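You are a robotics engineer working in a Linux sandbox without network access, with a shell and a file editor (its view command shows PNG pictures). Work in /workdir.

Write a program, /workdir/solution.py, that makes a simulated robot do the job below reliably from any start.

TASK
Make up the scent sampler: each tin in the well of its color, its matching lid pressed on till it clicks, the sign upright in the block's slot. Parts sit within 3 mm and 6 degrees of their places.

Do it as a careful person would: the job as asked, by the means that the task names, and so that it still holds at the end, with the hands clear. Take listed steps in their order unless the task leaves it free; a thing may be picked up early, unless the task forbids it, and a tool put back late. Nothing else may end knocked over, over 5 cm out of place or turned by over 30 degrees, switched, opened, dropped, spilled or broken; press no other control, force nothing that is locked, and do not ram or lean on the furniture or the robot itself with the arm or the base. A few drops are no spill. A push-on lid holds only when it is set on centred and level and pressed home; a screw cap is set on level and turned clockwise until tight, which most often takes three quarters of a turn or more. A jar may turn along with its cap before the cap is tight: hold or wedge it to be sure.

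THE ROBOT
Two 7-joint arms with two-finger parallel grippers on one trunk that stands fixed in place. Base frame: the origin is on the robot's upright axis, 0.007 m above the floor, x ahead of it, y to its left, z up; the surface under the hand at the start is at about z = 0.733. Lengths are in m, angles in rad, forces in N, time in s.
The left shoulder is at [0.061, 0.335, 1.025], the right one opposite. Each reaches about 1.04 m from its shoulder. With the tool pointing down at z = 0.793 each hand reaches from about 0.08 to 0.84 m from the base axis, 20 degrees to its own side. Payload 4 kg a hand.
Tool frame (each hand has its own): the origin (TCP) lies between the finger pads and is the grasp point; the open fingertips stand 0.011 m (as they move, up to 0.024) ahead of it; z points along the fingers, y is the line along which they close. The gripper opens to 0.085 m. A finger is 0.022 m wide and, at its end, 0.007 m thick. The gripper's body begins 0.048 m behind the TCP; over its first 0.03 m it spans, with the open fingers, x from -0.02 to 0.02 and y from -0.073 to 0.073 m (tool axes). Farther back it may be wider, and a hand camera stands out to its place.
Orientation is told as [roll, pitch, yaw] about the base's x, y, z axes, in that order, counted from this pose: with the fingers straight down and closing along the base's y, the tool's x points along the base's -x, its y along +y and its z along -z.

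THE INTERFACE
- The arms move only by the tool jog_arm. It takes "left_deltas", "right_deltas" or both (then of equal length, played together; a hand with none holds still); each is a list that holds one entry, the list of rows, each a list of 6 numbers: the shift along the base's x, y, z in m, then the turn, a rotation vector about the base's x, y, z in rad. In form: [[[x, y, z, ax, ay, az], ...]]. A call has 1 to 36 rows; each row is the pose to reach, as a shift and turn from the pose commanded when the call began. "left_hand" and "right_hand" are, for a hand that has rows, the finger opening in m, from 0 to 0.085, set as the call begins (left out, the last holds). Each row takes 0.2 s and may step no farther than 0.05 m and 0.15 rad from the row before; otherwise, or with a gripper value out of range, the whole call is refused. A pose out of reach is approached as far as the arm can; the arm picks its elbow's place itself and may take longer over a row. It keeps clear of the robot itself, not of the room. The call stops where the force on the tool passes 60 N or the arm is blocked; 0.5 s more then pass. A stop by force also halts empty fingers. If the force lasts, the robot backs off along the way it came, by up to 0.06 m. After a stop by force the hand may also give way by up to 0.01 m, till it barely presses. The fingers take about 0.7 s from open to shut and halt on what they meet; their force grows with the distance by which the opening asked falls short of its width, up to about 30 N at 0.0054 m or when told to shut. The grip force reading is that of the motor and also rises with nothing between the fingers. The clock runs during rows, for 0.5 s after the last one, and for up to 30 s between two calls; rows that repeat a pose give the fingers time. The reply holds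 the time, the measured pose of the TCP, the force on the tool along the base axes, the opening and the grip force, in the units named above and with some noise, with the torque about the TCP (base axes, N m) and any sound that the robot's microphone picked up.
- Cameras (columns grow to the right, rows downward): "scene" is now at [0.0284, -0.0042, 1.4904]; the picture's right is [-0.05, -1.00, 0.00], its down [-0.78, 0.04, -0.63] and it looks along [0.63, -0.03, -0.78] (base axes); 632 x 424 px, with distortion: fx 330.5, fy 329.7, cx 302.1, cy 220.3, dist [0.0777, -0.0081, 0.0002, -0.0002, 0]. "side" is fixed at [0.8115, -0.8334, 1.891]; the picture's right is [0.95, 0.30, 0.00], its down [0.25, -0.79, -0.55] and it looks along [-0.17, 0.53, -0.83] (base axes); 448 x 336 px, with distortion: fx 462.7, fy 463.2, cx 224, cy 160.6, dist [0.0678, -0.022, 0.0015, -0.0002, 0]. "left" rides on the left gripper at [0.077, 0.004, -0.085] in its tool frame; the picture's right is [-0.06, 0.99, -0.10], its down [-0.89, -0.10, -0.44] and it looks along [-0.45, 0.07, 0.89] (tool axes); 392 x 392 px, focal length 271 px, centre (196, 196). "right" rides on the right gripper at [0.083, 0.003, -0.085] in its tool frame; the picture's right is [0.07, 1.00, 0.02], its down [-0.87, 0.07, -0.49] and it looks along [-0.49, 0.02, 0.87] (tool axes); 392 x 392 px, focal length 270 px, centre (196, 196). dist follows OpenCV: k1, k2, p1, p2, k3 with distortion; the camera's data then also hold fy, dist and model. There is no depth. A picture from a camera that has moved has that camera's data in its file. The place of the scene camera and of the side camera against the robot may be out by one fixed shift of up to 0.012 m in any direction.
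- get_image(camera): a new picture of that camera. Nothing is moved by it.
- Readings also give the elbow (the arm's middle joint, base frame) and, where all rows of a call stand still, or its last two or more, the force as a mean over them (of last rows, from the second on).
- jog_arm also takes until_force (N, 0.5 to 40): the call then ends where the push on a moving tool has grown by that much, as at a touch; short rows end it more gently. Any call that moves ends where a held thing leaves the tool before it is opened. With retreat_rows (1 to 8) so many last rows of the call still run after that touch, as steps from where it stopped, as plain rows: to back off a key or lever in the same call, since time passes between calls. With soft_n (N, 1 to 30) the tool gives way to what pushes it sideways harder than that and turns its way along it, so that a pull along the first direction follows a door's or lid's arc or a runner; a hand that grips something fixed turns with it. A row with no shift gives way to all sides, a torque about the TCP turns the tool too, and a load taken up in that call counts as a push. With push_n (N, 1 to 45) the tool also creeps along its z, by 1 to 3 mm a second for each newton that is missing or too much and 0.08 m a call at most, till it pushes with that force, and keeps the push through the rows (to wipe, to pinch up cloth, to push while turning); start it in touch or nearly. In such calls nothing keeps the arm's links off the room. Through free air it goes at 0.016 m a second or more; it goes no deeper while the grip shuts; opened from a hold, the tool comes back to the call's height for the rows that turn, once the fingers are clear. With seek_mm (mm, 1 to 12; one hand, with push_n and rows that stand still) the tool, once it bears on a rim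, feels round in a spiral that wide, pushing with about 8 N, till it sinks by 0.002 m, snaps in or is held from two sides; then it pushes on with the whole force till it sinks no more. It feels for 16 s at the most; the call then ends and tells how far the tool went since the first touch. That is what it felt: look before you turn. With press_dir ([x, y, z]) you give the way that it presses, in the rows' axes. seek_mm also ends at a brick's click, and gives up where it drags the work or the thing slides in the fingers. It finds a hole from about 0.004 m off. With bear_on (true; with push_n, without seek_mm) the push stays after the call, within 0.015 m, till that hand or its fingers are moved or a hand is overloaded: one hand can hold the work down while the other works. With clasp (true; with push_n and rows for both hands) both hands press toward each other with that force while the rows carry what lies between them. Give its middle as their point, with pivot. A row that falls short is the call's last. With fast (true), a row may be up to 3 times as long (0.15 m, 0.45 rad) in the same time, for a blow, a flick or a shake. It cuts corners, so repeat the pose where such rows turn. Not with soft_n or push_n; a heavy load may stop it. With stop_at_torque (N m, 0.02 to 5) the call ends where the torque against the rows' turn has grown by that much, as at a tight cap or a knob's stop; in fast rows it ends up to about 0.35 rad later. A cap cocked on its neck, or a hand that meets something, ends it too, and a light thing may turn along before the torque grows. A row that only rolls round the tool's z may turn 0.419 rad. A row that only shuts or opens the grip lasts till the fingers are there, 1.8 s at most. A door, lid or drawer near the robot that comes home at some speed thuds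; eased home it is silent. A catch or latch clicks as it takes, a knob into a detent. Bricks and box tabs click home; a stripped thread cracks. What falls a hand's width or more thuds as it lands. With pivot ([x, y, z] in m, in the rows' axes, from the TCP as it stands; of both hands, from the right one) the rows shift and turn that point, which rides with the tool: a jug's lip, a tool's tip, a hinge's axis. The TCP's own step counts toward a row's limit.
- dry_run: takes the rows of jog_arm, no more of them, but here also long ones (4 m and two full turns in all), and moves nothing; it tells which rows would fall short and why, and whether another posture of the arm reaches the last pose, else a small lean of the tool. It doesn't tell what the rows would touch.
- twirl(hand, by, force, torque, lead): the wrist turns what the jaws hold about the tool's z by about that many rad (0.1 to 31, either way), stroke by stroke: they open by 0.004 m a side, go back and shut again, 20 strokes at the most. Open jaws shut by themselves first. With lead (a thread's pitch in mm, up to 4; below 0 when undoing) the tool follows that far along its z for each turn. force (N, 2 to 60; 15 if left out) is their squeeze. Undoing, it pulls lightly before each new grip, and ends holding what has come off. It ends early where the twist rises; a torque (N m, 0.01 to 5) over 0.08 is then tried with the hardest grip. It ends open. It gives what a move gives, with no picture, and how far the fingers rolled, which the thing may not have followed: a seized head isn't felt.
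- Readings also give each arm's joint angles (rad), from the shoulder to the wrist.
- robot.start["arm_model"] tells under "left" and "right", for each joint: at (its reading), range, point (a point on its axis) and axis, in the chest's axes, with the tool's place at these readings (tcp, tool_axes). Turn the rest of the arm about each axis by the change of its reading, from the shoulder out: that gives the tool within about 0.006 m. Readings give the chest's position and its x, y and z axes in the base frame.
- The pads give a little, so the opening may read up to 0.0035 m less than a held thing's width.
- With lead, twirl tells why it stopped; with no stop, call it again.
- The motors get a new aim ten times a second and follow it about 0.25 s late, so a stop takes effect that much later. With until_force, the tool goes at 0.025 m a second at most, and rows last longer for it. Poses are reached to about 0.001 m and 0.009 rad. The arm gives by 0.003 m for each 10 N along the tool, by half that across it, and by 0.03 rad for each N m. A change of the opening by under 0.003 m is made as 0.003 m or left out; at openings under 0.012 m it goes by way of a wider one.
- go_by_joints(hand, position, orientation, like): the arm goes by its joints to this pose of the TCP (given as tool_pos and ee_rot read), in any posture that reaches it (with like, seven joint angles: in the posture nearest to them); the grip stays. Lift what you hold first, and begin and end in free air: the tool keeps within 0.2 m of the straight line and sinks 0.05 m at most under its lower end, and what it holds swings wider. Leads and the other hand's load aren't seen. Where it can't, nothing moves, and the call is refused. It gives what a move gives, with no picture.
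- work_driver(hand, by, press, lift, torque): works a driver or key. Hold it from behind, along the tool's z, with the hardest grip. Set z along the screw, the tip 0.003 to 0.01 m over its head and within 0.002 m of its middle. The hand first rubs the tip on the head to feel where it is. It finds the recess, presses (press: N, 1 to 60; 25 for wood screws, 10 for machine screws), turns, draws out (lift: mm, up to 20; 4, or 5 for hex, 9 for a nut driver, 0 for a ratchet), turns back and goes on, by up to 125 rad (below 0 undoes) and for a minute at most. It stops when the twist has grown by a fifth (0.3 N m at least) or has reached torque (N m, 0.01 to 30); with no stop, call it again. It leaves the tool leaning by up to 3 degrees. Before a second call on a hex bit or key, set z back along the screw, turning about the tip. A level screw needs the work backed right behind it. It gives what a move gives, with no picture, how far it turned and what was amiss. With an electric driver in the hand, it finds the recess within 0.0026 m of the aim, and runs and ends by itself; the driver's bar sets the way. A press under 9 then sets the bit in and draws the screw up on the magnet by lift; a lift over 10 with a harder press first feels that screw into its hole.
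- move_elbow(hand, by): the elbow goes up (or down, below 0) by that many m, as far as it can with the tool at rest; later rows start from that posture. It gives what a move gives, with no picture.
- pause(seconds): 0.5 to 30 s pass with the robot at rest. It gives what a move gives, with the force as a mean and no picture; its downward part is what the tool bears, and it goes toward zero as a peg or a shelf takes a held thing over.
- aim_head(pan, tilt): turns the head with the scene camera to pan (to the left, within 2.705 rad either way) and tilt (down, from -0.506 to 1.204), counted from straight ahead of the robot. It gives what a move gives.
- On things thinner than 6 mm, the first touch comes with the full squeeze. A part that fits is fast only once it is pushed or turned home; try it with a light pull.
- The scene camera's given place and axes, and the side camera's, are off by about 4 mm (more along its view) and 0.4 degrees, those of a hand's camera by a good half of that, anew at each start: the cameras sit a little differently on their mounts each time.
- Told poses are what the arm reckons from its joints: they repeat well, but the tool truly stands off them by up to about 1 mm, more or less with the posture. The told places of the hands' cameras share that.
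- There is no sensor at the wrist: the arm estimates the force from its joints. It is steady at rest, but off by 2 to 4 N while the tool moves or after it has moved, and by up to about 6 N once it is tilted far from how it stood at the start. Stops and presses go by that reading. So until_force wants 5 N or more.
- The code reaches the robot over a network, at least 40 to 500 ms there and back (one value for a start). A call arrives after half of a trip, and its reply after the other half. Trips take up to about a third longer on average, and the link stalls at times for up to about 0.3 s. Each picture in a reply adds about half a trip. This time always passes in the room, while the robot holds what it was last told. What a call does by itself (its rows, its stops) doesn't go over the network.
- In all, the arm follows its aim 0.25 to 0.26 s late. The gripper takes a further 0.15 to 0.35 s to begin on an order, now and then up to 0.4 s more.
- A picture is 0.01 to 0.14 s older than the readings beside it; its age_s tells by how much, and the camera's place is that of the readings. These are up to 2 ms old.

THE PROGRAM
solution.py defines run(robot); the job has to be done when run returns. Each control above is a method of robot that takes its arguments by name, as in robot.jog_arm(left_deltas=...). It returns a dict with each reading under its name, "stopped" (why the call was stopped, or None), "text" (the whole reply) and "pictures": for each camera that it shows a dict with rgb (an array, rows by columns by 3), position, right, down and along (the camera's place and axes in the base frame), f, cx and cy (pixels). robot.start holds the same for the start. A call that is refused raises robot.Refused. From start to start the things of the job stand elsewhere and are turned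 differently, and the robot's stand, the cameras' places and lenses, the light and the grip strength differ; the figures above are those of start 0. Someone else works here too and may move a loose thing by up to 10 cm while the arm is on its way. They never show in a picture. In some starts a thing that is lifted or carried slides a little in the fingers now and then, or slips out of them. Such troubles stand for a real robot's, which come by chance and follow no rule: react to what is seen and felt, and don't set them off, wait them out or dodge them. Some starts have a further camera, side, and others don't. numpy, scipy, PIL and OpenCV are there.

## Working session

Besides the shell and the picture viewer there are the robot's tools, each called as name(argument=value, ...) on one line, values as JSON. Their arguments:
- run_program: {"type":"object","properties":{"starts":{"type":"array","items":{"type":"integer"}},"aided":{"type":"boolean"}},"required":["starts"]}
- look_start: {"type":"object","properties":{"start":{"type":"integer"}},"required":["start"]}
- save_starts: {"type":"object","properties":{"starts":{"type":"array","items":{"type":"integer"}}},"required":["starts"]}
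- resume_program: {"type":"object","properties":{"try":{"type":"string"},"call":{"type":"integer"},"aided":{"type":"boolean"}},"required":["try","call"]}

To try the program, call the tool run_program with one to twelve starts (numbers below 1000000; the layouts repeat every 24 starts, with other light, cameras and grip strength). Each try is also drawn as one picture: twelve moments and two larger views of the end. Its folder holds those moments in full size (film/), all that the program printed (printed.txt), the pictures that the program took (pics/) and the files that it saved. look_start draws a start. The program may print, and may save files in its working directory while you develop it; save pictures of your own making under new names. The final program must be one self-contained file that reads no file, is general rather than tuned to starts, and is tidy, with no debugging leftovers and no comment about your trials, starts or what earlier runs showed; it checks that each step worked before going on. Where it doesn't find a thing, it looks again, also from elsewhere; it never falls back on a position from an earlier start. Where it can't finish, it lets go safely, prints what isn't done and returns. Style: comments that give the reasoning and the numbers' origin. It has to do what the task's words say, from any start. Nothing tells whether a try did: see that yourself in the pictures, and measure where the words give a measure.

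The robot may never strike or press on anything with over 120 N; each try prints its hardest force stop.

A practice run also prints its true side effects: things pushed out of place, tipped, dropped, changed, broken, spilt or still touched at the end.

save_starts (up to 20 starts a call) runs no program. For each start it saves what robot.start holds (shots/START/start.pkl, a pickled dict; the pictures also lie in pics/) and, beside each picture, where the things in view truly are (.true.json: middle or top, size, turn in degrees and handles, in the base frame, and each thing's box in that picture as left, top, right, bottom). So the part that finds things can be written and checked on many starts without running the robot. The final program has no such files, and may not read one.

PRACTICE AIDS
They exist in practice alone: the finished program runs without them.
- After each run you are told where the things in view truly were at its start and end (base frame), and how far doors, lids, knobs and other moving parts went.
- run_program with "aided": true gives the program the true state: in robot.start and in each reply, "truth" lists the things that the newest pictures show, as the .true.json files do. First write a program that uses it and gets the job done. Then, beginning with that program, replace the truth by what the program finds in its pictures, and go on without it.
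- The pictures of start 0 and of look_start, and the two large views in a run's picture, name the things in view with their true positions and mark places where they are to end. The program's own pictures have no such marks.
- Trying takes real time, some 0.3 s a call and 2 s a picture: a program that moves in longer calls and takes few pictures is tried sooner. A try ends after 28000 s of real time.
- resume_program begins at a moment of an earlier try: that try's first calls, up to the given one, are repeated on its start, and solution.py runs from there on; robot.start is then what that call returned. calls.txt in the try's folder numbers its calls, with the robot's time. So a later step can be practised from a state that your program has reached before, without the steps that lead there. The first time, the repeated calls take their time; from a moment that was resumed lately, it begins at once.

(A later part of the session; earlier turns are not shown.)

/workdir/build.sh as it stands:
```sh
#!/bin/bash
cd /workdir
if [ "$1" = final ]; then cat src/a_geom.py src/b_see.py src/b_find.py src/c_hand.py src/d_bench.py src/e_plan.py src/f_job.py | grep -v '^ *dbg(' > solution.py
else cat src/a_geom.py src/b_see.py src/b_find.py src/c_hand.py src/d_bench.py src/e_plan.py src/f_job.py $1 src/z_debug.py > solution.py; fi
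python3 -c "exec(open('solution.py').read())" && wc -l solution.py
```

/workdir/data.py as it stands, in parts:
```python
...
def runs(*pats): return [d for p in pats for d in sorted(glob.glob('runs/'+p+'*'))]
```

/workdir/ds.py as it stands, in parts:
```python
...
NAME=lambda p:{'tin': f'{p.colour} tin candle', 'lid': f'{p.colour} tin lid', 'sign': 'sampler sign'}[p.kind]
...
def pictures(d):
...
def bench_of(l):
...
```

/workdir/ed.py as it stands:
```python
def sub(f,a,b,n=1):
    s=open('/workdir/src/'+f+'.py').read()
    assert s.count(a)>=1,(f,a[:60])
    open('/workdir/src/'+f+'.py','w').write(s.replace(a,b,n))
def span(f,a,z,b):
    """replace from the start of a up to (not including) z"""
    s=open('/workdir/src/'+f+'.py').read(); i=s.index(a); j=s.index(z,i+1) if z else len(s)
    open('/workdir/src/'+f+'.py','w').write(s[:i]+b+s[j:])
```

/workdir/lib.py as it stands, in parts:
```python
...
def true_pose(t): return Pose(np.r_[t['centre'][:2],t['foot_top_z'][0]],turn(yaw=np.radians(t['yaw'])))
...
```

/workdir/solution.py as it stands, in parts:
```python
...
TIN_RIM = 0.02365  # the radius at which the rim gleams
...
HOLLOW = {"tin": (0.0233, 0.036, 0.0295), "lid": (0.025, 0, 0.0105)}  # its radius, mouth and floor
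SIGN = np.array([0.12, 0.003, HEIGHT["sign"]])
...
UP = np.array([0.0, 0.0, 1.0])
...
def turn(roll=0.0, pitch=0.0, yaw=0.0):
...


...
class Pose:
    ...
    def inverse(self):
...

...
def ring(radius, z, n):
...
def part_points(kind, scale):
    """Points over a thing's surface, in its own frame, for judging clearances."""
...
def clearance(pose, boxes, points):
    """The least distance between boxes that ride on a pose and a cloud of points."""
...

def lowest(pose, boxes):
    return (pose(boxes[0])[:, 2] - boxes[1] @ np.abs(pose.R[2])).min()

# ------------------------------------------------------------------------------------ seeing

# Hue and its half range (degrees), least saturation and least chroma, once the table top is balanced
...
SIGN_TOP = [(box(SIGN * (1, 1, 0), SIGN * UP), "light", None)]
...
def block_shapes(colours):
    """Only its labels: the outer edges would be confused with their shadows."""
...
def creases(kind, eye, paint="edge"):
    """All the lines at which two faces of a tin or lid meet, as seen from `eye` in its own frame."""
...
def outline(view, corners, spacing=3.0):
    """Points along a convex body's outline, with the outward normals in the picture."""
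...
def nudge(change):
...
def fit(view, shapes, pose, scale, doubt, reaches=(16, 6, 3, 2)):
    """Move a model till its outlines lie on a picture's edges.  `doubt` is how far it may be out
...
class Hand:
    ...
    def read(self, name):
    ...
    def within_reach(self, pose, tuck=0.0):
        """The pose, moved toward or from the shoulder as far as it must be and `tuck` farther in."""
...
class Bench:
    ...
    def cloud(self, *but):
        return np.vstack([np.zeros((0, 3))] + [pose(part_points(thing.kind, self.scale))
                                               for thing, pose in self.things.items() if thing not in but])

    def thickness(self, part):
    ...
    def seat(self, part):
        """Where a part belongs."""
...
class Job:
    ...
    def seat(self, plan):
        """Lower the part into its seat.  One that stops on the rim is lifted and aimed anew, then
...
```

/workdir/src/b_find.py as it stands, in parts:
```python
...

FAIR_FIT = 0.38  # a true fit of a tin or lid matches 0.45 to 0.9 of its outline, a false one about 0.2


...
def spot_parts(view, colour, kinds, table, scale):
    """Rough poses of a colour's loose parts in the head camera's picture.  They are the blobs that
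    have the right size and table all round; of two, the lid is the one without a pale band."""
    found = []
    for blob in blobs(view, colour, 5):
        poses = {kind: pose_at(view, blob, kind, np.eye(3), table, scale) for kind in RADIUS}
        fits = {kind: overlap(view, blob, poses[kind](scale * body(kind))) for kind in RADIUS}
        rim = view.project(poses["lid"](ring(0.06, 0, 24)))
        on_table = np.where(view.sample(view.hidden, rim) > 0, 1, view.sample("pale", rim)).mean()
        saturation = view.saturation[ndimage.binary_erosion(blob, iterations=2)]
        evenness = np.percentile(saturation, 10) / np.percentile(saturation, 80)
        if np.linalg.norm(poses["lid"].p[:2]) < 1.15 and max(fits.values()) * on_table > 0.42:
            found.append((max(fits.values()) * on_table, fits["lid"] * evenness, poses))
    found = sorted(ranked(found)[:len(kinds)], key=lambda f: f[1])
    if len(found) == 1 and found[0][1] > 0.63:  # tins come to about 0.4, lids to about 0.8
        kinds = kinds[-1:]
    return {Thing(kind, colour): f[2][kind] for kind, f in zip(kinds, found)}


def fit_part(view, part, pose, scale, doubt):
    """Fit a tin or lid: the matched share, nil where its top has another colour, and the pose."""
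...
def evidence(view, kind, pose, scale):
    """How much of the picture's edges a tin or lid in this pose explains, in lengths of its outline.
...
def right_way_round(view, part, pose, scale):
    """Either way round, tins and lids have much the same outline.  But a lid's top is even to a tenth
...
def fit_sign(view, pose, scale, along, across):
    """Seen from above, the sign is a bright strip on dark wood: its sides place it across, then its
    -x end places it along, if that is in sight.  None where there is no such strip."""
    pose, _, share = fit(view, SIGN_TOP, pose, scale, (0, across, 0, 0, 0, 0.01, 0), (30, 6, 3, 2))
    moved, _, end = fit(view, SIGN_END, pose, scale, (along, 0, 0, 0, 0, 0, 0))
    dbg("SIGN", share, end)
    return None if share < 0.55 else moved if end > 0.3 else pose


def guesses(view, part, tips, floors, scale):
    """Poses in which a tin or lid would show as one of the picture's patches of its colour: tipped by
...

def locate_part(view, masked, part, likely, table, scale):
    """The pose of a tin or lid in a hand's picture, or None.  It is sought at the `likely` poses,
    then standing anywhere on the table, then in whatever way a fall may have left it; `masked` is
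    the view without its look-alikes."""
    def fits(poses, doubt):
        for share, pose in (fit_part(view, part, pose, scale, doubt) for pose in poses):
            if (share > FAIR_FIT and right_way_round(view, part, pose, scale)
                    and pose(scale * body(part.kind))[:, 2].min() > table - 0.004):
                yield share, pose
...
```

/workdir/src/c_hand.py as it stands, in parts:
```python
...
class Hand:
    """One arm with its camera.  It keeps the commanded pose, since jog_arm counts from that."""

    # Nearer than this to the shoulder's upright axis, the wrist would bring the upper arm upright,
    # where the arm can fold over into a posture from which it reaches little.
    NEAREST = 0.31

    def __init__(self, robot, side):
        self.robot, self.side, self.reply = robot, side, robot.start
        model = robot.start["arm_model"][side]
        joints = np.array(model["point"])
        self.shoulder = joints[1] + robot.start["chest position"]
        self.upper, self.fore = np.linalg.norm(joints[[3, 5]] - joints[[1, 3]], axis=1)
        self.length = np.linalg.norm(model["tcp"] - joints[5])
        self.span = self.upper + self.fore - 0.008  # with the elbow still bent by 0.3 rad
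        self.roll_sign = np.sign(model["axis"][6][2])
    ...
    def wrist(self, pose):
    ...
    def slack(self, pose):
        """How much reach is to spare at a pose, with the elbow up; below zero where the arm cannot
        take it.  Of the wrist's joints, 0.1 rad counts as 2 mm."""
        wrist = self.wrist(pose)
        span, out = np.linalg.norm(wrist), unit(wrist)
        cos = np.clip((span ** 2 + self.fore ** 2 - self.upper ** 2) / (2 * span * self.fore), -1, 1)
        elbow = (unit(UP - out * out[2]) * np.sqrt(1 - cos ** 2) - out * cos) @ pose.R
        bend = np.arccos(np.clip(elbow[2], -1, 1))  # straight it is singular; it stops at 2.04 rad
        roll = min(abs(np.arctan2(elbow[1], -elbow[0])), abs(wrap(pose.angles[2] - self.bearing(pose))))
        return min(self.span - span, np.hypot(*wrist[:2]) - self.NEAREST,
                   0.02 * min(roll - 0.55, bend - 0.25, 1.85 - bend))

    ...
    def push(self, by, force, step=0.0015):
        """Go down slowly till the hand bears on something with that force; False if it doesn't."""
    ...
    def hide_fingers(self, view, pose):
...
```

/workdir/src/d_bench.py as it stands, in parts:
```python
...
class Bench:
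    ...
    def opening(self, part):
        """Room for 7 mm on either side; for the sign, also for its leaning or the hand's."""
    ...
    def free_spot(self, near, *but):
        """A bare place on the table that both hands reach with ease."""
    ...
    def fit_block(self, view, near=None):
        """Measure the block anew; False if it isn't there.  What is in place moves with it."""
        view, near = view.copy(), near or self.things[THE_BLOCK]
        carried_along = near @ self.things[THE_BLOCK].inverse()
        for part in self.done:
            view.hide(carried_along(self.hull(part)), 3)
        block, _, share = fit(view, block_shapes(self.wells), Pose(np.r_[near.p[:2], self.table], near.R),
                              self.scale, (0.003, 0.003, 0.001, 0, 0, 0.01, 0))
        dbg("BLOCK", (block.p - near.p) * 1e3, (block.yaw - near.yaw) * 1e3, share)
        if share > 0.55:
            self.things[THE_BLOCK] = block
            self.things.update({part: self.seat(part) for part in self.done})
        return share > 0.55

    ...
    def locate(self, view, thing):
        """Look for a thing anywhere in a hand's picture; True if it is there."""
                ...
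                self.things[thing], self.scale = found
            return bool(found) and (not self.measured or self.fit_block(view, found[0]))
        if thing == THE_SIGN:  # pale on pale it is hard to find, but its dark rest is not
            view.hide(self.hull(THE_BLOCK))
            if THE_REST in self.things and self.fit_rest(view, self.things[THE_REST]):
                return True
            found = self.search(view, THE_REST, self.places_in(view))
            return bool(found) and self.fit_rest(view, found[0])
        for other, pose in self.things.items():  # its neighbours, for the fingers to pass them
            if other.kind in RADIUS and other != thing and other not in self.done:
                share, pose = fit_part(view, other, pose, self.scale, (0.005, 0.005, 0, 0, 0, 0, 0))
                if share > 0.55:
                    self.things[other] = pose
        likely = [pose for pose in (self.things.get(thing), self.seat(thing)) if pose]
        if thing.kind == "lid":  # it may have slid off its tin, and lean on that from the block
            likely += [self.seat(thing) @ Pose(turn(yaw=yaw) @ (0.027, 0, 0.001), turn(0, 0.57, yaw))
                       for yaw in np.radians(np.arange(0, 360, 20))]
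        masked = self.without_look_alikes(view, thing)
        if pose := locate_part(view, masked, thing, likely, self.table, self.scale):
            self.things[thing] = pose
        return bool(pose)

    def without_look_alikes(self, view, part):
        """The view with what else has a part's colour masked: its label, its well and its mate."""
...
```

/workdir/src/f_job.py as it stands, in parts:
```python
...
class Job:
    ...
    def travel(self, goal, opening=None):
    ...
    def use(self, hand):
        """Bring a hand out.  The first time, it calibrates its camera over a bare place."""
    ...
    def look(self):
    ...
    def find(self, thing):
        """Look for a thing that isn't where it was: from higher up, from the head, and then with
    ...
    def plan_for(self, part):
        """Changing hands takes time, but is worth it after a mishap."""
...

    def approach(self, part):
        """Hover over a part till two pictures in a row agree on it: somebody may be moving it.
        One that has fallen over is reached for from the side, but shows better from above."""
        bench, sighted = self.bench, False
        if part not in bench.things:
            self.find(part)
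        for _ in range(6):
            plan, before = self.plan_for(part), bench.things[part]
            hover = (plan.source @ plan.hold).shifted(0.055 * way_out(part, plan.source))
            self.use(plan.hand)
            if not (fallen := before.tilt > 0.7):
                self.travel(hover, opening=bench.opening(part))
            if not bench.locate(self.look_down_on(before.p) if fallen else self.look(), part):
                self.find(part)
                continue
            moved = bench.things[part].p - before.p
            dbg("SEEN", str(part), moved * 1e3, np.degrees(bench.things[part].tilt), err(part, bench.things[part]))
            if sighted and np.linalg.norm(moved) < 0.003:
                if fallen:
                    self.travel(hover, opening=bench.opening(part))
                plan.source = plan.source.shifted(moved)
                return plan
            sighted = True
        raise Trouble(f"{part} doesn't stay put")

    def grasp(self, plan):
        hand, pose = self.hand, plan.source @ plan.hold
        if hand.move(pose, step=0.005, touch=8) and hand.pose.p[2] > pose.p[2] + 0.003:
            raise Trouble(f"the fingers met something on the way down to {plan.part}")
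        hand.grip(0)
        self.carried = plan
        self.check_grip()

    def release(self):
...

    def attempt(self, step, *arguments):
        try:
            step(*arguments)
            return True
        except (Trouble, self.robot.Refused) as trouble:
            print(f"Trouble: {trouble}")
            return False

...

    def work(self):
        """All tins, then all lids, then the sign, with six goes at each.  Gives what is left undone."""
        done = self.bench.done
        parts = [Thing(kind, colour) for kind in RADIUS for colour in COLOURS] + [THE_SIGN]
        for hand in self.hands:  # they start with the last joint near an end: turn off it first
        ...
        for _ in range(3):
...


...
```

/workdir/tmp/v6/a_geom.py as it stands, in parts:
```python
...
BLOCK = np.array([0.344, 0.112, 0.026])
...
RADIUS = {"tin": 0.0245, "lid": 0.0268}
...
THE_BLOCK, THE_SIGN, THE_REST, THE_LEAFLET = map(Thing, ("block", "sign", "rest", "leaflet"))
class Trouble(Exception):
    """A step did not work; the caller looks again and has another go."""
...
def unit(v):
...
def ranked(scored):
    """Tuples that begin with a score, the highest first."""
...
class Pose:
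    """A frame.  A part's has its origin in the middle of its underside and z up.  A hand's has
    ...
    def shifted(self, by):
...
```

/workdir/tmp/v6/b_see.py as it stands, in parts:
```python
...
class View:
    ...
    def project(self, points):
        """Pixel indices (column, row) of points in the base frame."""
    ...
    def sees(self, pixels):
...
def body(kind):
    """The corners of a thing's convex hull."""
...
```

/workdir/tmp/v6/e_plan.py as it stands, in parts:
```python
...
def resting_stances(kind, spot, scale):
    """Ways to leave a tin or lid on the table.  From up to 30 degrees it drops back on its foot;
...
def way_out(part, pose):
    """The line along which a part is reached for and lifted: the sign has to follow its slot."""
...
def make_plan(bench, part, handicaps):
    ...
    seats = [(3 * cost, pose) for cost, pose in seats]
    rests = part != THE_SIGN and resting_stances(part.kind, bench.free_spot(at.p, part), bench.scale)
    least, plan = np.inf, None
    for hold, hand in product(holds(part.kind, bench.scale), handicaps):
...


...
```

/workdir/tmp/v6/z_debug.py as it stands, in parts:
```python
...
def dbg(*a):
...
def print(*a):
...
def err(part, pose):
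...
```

```bash
cd /workdir && cat > tmp/e1.py <<'E'
from ed import *
sub('b_find','ndimage.binary_erosion(blob, iterations=2)','ndimage.binary_erosion(blob, iterations=2, border_value=1)')
span('b_find','def locate_part',None,'''def fair_fits(view, part, poses, doubt, table, scale):
    """Those fits from these poses that may be the part, as (share, pose), the best first."""
    fits = (fit_part(view, part, pose, scale, doubt) for pose in poses)
    return ranked((share, pose) for share, pose in fits
                  if share > FAIR_FIT and right_way_round(view, part, pose, scale)
                  and pose(scale * body(part.kind))[:, 2].min() > table - 0.004)


def locate_part(view, masked, part, likely, table, scale):
    """The pose of a tin or lid in a hand's picture, or None.  It is sought at the `likely` poses,
    then standing anywhere on the table, then in whatever way a fall may have left it; `masked` is
    the view without its look-alikes."""
    def fits(poses, doubt):
        return fair_fits(view, part, poses, doubt, table, scale)

    def weighed(found, handicap=0.0):
        return ranked((evidence(view, part.kind, pose, scale) - handicap, pose) for _, pose in found)

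    found = []
    for place in (pose.p for pose in likely if pose.tilt < 0.1):
        raised = place[2] > table + 0.006
        found += fits([Pose(place if raised else np.r_[place[:2], table])],
                      (0.005, 0.005, 0.002 * raised, 0, 0, 0, 0))
        dbg("UNMOVED", found[-1][0] if found else 0)
        if found and found[-1][0] > FAIR_FIT + 0.06:
            return found[-1][1]
    found = ranked(found + fits(guesses(masked, part, [0], [table], scale), SLIDING))
    dbg("MOVED", found[0][0] if found else 0)
    if found and found[0][0] > GOOD_FIT:
        return found[0][1]
    for tip, doubt in ((90, (0, 0.006, 0.006, 0.2, 0, 0, 0)), (180, SLIDING)):
        found += fits(guesses(masked, part, [tip], [table], scale), doubt)
    floors = table + scale * np.array([0, BLOCK[2], 0.045])  # the table, the block and the tins in it
    poses = [*guesses(masked, part, np.linspace(0, 180, 8), floors, scale), *likely]
    for _ in range(2):  # free to lean, a model fits more easily, and so bears a handicap
        leaning = weighed(fits(poses, (0.004, 0.004, 0.004, 0.12, 0.12, 0, 0)), 0.05)
        poses = [pose for _, pose in leaning[:6]]
    found = ranked(weighed(found) + leaning)
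    dbg("FALLEN", [(round(float(w), 2), int(np.degrees(q.tilt))) for w, q in found[:4]])
    return found[0][1] if found and found[0][0] > 0.1 else None
''')
sub('b_find','''FAIR_FIT = 0.38  # a true fit of a tin or lid matches 0.45 to 0.9 of its outline, a false one about 0.2
''','''# A true fit matches 0.45 to 0.9 of an outline, as the light allows, and a false one about 0.2.
FAIR_FIT, GOOD_FIT = 0.38, 0.55
SLIDING = (0.005, 0.005, 0, 0, 0, 0, 0)  # the doubt about a round thing that stands on the table
''')
sub('b_find','return None if share < 0.55 else','return None if share < GOOD_FIT else')
span('d_bench','        for other, pose in self.things.items():  # its neighbours','        likely = [pose','''        for other, pose in self.things.items():  # its neighbours, for the fingers to pass them
            if other.kind in RADIUS and other != thing and other not in self.done:
                moved = guesses(self.without_look_alikes(view, other), other, [0], [self.table], self.scale)
                found = fair_fits(view, other, [pose, *moved], SLIDING, self.table, self.scale)
                if found and found[0][0] > GOOD_FIT:
                    self.things[other] = found[0][1]
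''')
sub('d_bench','if share > 0.55:','if share > GOOD_FIT:'); sub('d_bench','return share > 0.55','return share > GOOD_FIT')
sub('c_hand','''    NEAREST = 0.31
''','''    NEAREST = 0.31
    AHEAD = 0.17  # the wrist stays this far ahead of the shoulders, clear of the other arm
''')
sub('c_hand','''np.hypot(*wrist[:2]) - self.NEAREST,
''','''np.hypot(*wrist[:2]) - self.NEAREST, wrist[0] - self.AHEAD,
''')
sub('e_plan','''    rests = part != THE_SIGN and resting_stances(part.kind, bench.free_spot(at.p, part), bench.scale)
''','''    spot, rests = bench.free_spot(at.p, part), []
    if part != THE_SIGN and (at.tilt > 0.1 or np.linalg.norm(at.p - spot) > 0.03):
        rests = resting_stances(part.kind, spot, bench.scale)
''')
span('f_job','    def approach','    def grasp','''    def hover(self, plan):
        pose = (plan.source @ plan.hold).shifted(0.055 * way_out(plan.part, plan.source))
        self.use(plan.hand)
        self.travel(pose, opening=self.bench.opening(plan.part))

    def approach(self, part):
        """Hover over a part till two pictures in a row agree on it: somebody may be moving it.
        One that has fallen over is reached for from the side, but shows better from high above."""
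        bench = self.bench
        if part not in bench.things:
            self.find(part)
        for looks in range(6):
            plan, before, seen = self.plan_for(part), bench.things[part], False
            if before.tilt < 0.7:
                self.hover(plan)
                seen = bench.locate(self.look(), part)
            if not seen:
                self.find(part)
            moved = bench.things[part].p - before.p
            dbg("SEEN", str(part), moved * 1e3, np.degrees(bench.things[part].tilt), err(part, bench.things[part]))
            if looks >= (1 if seen else 2) and np.linalg.norm(moved) < 0.003:
                plan.source = plan.source.shifted(moved)
                if not seen:
                    self.hover(plan)
                return plan
        raise Trouble(f"{part} doesn't stay put")

''')
span('f_job','    def attempt','    def work','''    def let_go(self):
        """Where there is no way back, leave the held part on whatever is right below it."""
        self.hand.push(0.25, 7, step=0.005)
        self.release()

    def attempt(self, step, *arguments):
        """False if the step fails.  A fit that breaks down on an odd picture is such a failure, too."""
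        try:
            step(*arguments)
            return True
        except (Trouble, self.robot.Refused, ValueError, IndexError, cv2.error) as trouble:
            print(f"{type(trouble).__name__}: {trouble}")
            dbg("" if isinstance(trouble, Trouble) else _tb.format_exc())
            return False

    def recover(self):
        if not any(self.attempt(self.back_off) for _ in range(3)) and self.carried:
            self.attempt(self.let_go)

''')
E
PYTHONPATH=. python3 tmp/e1.py && cat > t_nb.py <<'E'
# neighbours: displaced by 3 cm in the model; are they re-found, and never misplaced?
import sys,lib,time
from ds import *
from multiprocessing import Pool
def one(d):
    out=[]; rng=np.random.default_rng(0)
    for i,l,h,pose,mk in pictures(d):
        if 'sampler block' not in l['T'] or 'approach' not in l['tag'] or i>60: continue
        v=h.hide_fingers(mk(),pose); b=bench_of(l); T=dict(b.things); parts=[p for p in T if p.kind in RADIUS and p not in b.done]
        if not parts or any(l['T'][NAME(p)]['tilt']>8 for p in parts): continue
        p=min(parts,key=lambda p:np.linalg.norm(T[p].p-pose.p))
        if np.linalg.norm((T[p].p-pose.p)[:2])>.04: continue
        if 'leaflet' in l['T']: t=l['T']['leaflet']; b.things[THE_LEAFLET]=true_pose(t)@Pose(np.array([0,-t['size'][1]/2,0]))
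        moved=i%2
        for q in parts:
            if q!=p: b.things[q]=T[q].shifted(np.r_[unit(rng.normal(size=2))*(.035 if moved else .003),0])
        old=dict(b.things); t0=time.time(); b.locate(v,p); dt=time.time()-t0
        for q in parts:
            if q!=p:
                e=np.linalg.norm(b.things[q].p-T[q].p)*1e3; vis=v.sees(v.project(T[q](body(q.kind)))).mean()
                out.append((moved,'vis' if vis>.5 else 'out','same' if b.things[q] is old[q] else 'ok' if e<6 else 'BAD',d,i,str(q),round(e),dt))
    return out
R=sum(Pool(2).map(one,runs(*sys.argv[1:]),1),[])
print(sorted(Counter(r[:3] for r in R).items()),np.percentile([r[-1] for r in R],[50,99]))
for r in R:
    if r[2]=='BAD': print(r[:-1])
E
OMP_NUM_THREADS=1 timeout 570 python3 t_nb.py 018 012 023_start66
```

```text
[((0, 'out', 'ok'), 12), ((0, 'out', 'same'), 1065), ((0, 'vis', 'ok'), 60), ((0, 'vis', 'same'), 23), ((1, 'out', 'ok'), 4), ((1, 'out', 'same'), 1088), ((1, 'vis', 'ok'), 58), ((1, 'vis', 'same'), 23)] [0.07 0.2 ]
```

```bash
cd /workdir && cat > tmp/e1.py <<'E'
from ed import *
sub('a_geom','''min())



def lowest''','''min())


def lowest''')
s=open('src/b_see.py').read()
if not s.startswith('\n\n'): open('src/b_see.py','w').write('\n'+s)
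E
PYTHONPATH=. python3 tmp/e1.py; ./build.sh final; awk 'length>105{print FILENAME":"NR": "length": "$0}' solution.py; python3 -m pyflakes solution.py 2>&1 | head; python3 - <<'E'
import ast,re,collections
s=open('/workdir/solution.py').read(); t=ast.parse(s)
names=collections.Counter(re.findall(r'\w+',s))
for n in ast.walk(t):
    if isinstance(n,(ast.FunctionDef,ast.ClassDef)) and names[n.name]<2 and not n.name.startswith('__'): print('unused def',n.name)
    if isinstance(n,ast.FunctionDef):
        st={x.id for x in ast.walk(n) if isinstance(x,ast.Name) and isinstance(x.ctx,ast.Store)}|{a.arg for a in n.args.args}
        ld={x.id for x in ast.walk(n) if isinstance(x,ast.Name) and isinstance(x.ctx,ast.Load)}
        if st-ld-{'_','self'}: print(n.name,st-ld)
for n in t.body:
    if isinstance(n,ast.Assign):
        for x in ast.walk(n.targets[0]):
            if isinstance(x,ast.Name) and names[x.id]<2: print('unused const',x.id)
print(re.findall(r'.*(?:dbg|trial|start \d|\brun \d).*',s)); print('\n\n\n\n' in s)
E
```

```text
1571 solution.py
solution.py:235: 107:         xy = cv2.undistortPoints(np.array([[pixel]], float), matrix, np.array(lens.get("dist", [0.0] * 5)))
solution.py:318: 106:         return [(ring(HOLLOW["tin"][0], h, 40), part.colour, None), (ring(TIN_RIM, h, 40), "gleam", None),
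solution.py:327: 106:     if near == mouth and abs(unit(eye - UP * near)[2]) > 0.4:  # what shows of the floor through the mouth
solution.py:419: 106:     at = np.clip(np.rint(2 * changes @ slopes.T).astype(int) + worth.shape[1] // 2, 0, worth.shape[1] - 1)
solution.py:521: 112:         return ranked((score.max(), Pose(places[score.argmax()], turn(yaw=yaw)), s) for score, yaw, s in scores)
solution.py:589: 108:     shapes = [shape for shape in creases(kind, pose.inverse()(view.camera.p) / scale) if shape[1] == "edge"]
solution.py:593: 106:     return ((sharp / (sharp + 0.1) - 0.4) / crowd).sum() / len(outline(view, pose(scale * body(kind)))[0])
solution.py:767: 109:         return list(poses(int(np.ceil(max(pace / step, np.abs(ends[1] - ends[0])[3:].sum() / 0.14, 1)))))[1:]
solution.py:793: 111:                 self.aim = start @ nudge(np.r_[whole.p, whole.angles] * (made @ whole.p) / (whole.p @ whole.p))
solution.py:847: 114:             pads, _, share = fit(view, pad_shapes(width), Pose(np.zeros(3)), 1, (0.003, 0.003, 0.003, 0, 0, 0, 0))
solution.py:868: 107:                                                for thing, pose in self.things.items() if thing not in but])
solution.py:913: 106:             seen[THE_BLOCK], self.scale, _ = fit(view, block_shapes(self.wells), *found, doubt, (4, 3, 2))
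solution.py:965: 106:         block, _, share = fit(view, block_shapes(self.wells), Pose(np.r_[near.p[:2], self.table], near.R),
solution.py:976: 113:         rest, _, share = fit(view, REST_SHAPES, near, self.scale, (0.006, 0.006, 0, 0, 0, 0.1, 0), (24, 8, 3, 2))
solution.py:986: 116:         return sign if abs(off) < 0.004 else sign @ nudge(np.array([0, -off, 0, -off / SIGN[2] / self.scale, 0, 0]))
solution.py:1007: 108:                 moved = guesses(self.without_look_alikes(view, other), other, [0], [self.table], self.scale)
solution.py:1056: 115:             found.append(Pose(corner * gentle + UP * 0.0055, turn(0, pitch)) @ Pose(UP * (reach - 0.004) - corner))
solution.py:1073: 107:     for tip, yaw in product(np.radians([0, 15, -15, 30, -30, 90, -90]), np.radians(np.arange(0, 360, 20))):
solution.py:1115: 107:             cost += 40 * max(0.008 - slack, 0) + 6 * max(1 - clearance(pose, boxes, cloud) / 0.012, 0) ** 2
solution.py:1224: 109:                     self.travel(hand.within_reach(Pose(spot, turn(yaw=yaw)) @ Pose(np.array([-0.04, 0, 0]))),
solution.py:1381: 109:             share, held = fit_part(view, part, expected, self.bench.scale, (0.004, 0.001, 0.005, 0, 0, 0, 0))
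solution.py:1389: 107:         share, pose = fit_part(view, tin, bench.seat(tin), bench.scale, (0.002, 0.002, 0.0005, 0, 0, 0, 0))
solution.py:1446: 106:             sign = fit(side_view, SIGN_TOP, sign, bench.scale, (0, 0, 0.005, 0, 0.05, 0, 0), (5, 3, 2))[0]
solution.py:1549: 108:             self.attempt(hand.move, Pose(hand.aim.p, turn(yaw=np.pi / 2 * (1 if hand.yaw < np.pi else -1))))
python3.13: No module named pyflakes
[]
False
```

```bash
cd /workdir && cat > tmp/e1.py <<'E'
from ed import *
sub('b_see','''        xy = cv2.undistortPoints(np.array([[pixel]], float), matrix, np.array(lens.get("dist", [0.0] * 5)))
''','''        distortion = np.array(lens.get("dist", [0.0] * 5))
        xy = cv2.undistortPoints(np.array([[pixel]], float), matrix, distortion)
''')
sub('b_see','''        return [(ring(HOLLOW["tin"][0], h, 40), part.colour, None), (ring(TIN_RIM, h, 40), "gleam", None),
''','''        return [(ring(HOLLOW["tin"][0], h, 40), part.colour, None),
                (ring(TIN_RIM, h, 40), "gleam", None),
''')
sub('b_see','# what shows of the floor through the mouth','# the floor shows through the mouth')
sub('b_see','''    at = np.clip(np.rint(2 * changes @ slopes.T).astype(int) + worth.shape[1] // 2, 0, worth.shape[1] - 1)
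''','''    steps = worth.shape[1]
    at = np.clip(np.rint(2 * changes @ slopes.T).astype(int) + steps // 2, 0, steps - 1)
''')
sub('b_find','''turn(yaw=yaw)), s) for score, yaw, s in scores)''','''turn(yaw=yaw)), s)
                      for score, yaw, s in scores)''')
sub('b_find','''    shapes = [shape for shape in creases(kind, pose.inverse()(view.camera.p) / scale) if shape[1] == "edge"]
''','''    eye = pose.inverse()(view.camera.p) / scale
    shapes = [shape for shape in creases(kind, eye) if shape[1] == "edge"]
''')
sub('b_find','''    return ((sharp / (sharp + 0.1) - 0.4) / crowd).sum() / len(outline(view, pose(scale * body(kind)))[0])
''','''    length = len(outline(view, pose(scale * body(kind)))[0])
    return ((sharp / (sharp + 0.1) - 0.4) / crowd).sum() / length
''')
sub('c_hand','''        return list(poses(int(np.ceil(max(pace / step, np.abs(ends[1] - ends[0])[3:].sum() / 0.14, 1)))))[1:]
''','''        turning = np.abs(ends[1] - ends[0])[3:].sum()
        return list(poses(int(np.ceil(max(pace / step, turning / 0.14, 1)))))[1:]
''')
sub('c_hand','''                self.aim = start @ nudge(np.r_[whole.p, whole.angles] * (made @ whole.p) / (whole.p @ whole.p))
''','''                share = (made @ whole.p) / (whole.p @ whole.p)
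                self.aim = start @ nudge(np.r_[whole.p, whole.angles] * share)
''')
sub('c_hand','''Pose(np.zeros(3)), 1, (0.003, 0.003, 0.003, 0, 0, 0, 0))''','''Pose(np.zeros(3)), 1,
                                 (0.003, 0.003, 0.003, 0, 0, 0, 0))''')
sub('d_bench','''        return np.vstack([np.zeros((0, 3))] + [pose(part_points(thing.kind, self.scale))
                                               for thing, pose in self.things.items() if thing not in but])
''','''        points = [pose(part_points(thing.kind, self.scale))
                  for thing, pose in self.things.items() if thing not in but]
        return np.vstack([np.zeros((0, 3)), *points])
''')
sub('d_bench','''fit(view, block_shapes(self.wells), *found, doubt, (4, 3, 2))''','''fit(view, block_shapes(self.wells), *found,
                                                 doubt, (4, 3, 2))''')
sub('d_bench','''        block, _, share = fit(view, block_shapes(self.wells), Pose(np.r_[near.p[:2], self.table], near.R),
                              self.scale, (0.003, 0.003, 0.001, 0, 0, 0.01, 0))
''','''        on_table = Pose(np.r_[near.p[:2], self.table], near.R)
        block, _, share = fit(view, block_shapes(self.wells), on_table, self.scale,
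                              (0.003, 0.003, 0.001, 0, 0, 0.01, 0))
''')
sub('d_bench','''near, self.scale, (0.006, 0.006, 0, 0, 0, 0.1, 0), (24, 8, 3, 2))''','''near, self.scale,
                             (0.006, 0.006, 0, 0, 0, 0.1, 0), (24, 8, 3, 2))''')
sub('d_bench','''        return sign if abs(off) < 0.004 else sign @ nudge(np.array([0, -off, 0, -off / SIGN[2] / self.scale, 0, 0]))
''','''        if abs(off) < 0.004:
            return sign
        return sign @ Pose(np.array([0, -off, 0]), turn(roll=-off / SIGN[2] / self.scale))
''')
sub('d_bench','''                moved = guesses(self.without_look_alikes(view, other), other, [0], [self.table], self.scale)
''','''                masked = self.without_look_alikes(view, other)
                moved = guesses(masked, other, [0], [self.table], self.scale)
''')
sub('e_plan','''            found.append(Pose(corner * gentle + UP * 0.0055, turn(0, pitch)) @ Pose(UP * (reach - 0.004) - corner))
''','''            at_corner = Pose(corner * gentle + UP * 0.0055, turn(0, pitch))
            found.append(at_corner @ Pose(UP * (reach - 0.004) - corner))
''')
sub('e_plan','''    found = []
    for tip, yaw in product(np.radians([0, 15, -15, 30, -30, 90, -90]), np.radians(np.arange(0, 360, 20))):
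''','''    found, tips = [], np.radians([0, 15, -15, 30, -30, 90, -90])
    for tip, yaw in product(tips, np.radians(np.arange(0, 360, 20))):
''')
sub('e_plan','''            cost += 40 * max(0.008 - slack, 0) + 6 * max(1 - clearance(pose, boxes, cloud) / 0.012, 0) ** 2
''','''            cost += 40 * max(0.008 - slack, 0)
            cost += 6 * max(1 - clearance(pose, boxes, cloud) / 0.012, 0) ** 2
''')
sub('f_job','''                    self.travel(hand.within_reach(Pose(spot, turn(yaw=yaw)) @ Pose(np.array([-0.04, 0, 0]))),
                                opening=0.085)
''','''                    pose = Pose(spot, turn(yaw=yaw)) @ Pose(np.array([-0.04, 0, 0]))
                    self.travel(hand.within_reach(pose), opening=0.085)
''')
sub('f_job','''fit_part(view, part, expected, self.bench.scale, (0.004, 0.001, 0.005, 0, 0, 0, 0))''','''fit_part(view, part, expected, self.bench.scale,
                                   (0.004, 0.001, 0.005, 0, 0, 0, 0))''')
sub('f_job','''fit_part(view, tin, bench.seat(tin), bench.scale, (0.002, 0.002, 0.0005, 0, 0, 0, 0))''','''fit_part(view, tin, bench.seat(tin), bench.scale,
                               (0.002, 0.002, 0.0005, 0, 0, 0, 0))''')
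sub('f_job','''fit(side_view, SIGN_TOP, sign, bench.scale, (0, 0, 0.005, 0, 0.05, 0, 0), (5, 3, 2))[0]''','''fit(side_view, SIGN_TOP, sign, bench.scale,
                       (0, 0, 0.005, 0, 0.05, 0, 0), (5, 3, 2))[0]''')
sub('f_job','''            self.attempt(hand.move, Pose(hand.aim.p, turn(yaw=np.pi / 2 * (1 if hand.yaw < np.pi else -1))))
''','''            quarter = np.pi / 2 if hand.yaw < np.pi else -np.pi / 2
            self.attempt(hand.move, Pose(hand.aim.p, turn(yaw=quarter)))
''')
E
PYTHONPATH=. python3 tmp/e1.py && ./build.sh final && awk 'length>105' solution.py; rm -rf tmp/v7; cp -r src tmp/v7; md5sum solution.py
```

```text
1593 solution.py
4f81859da9aca3b5e5ced7dcb42cdc11  solution.py
```

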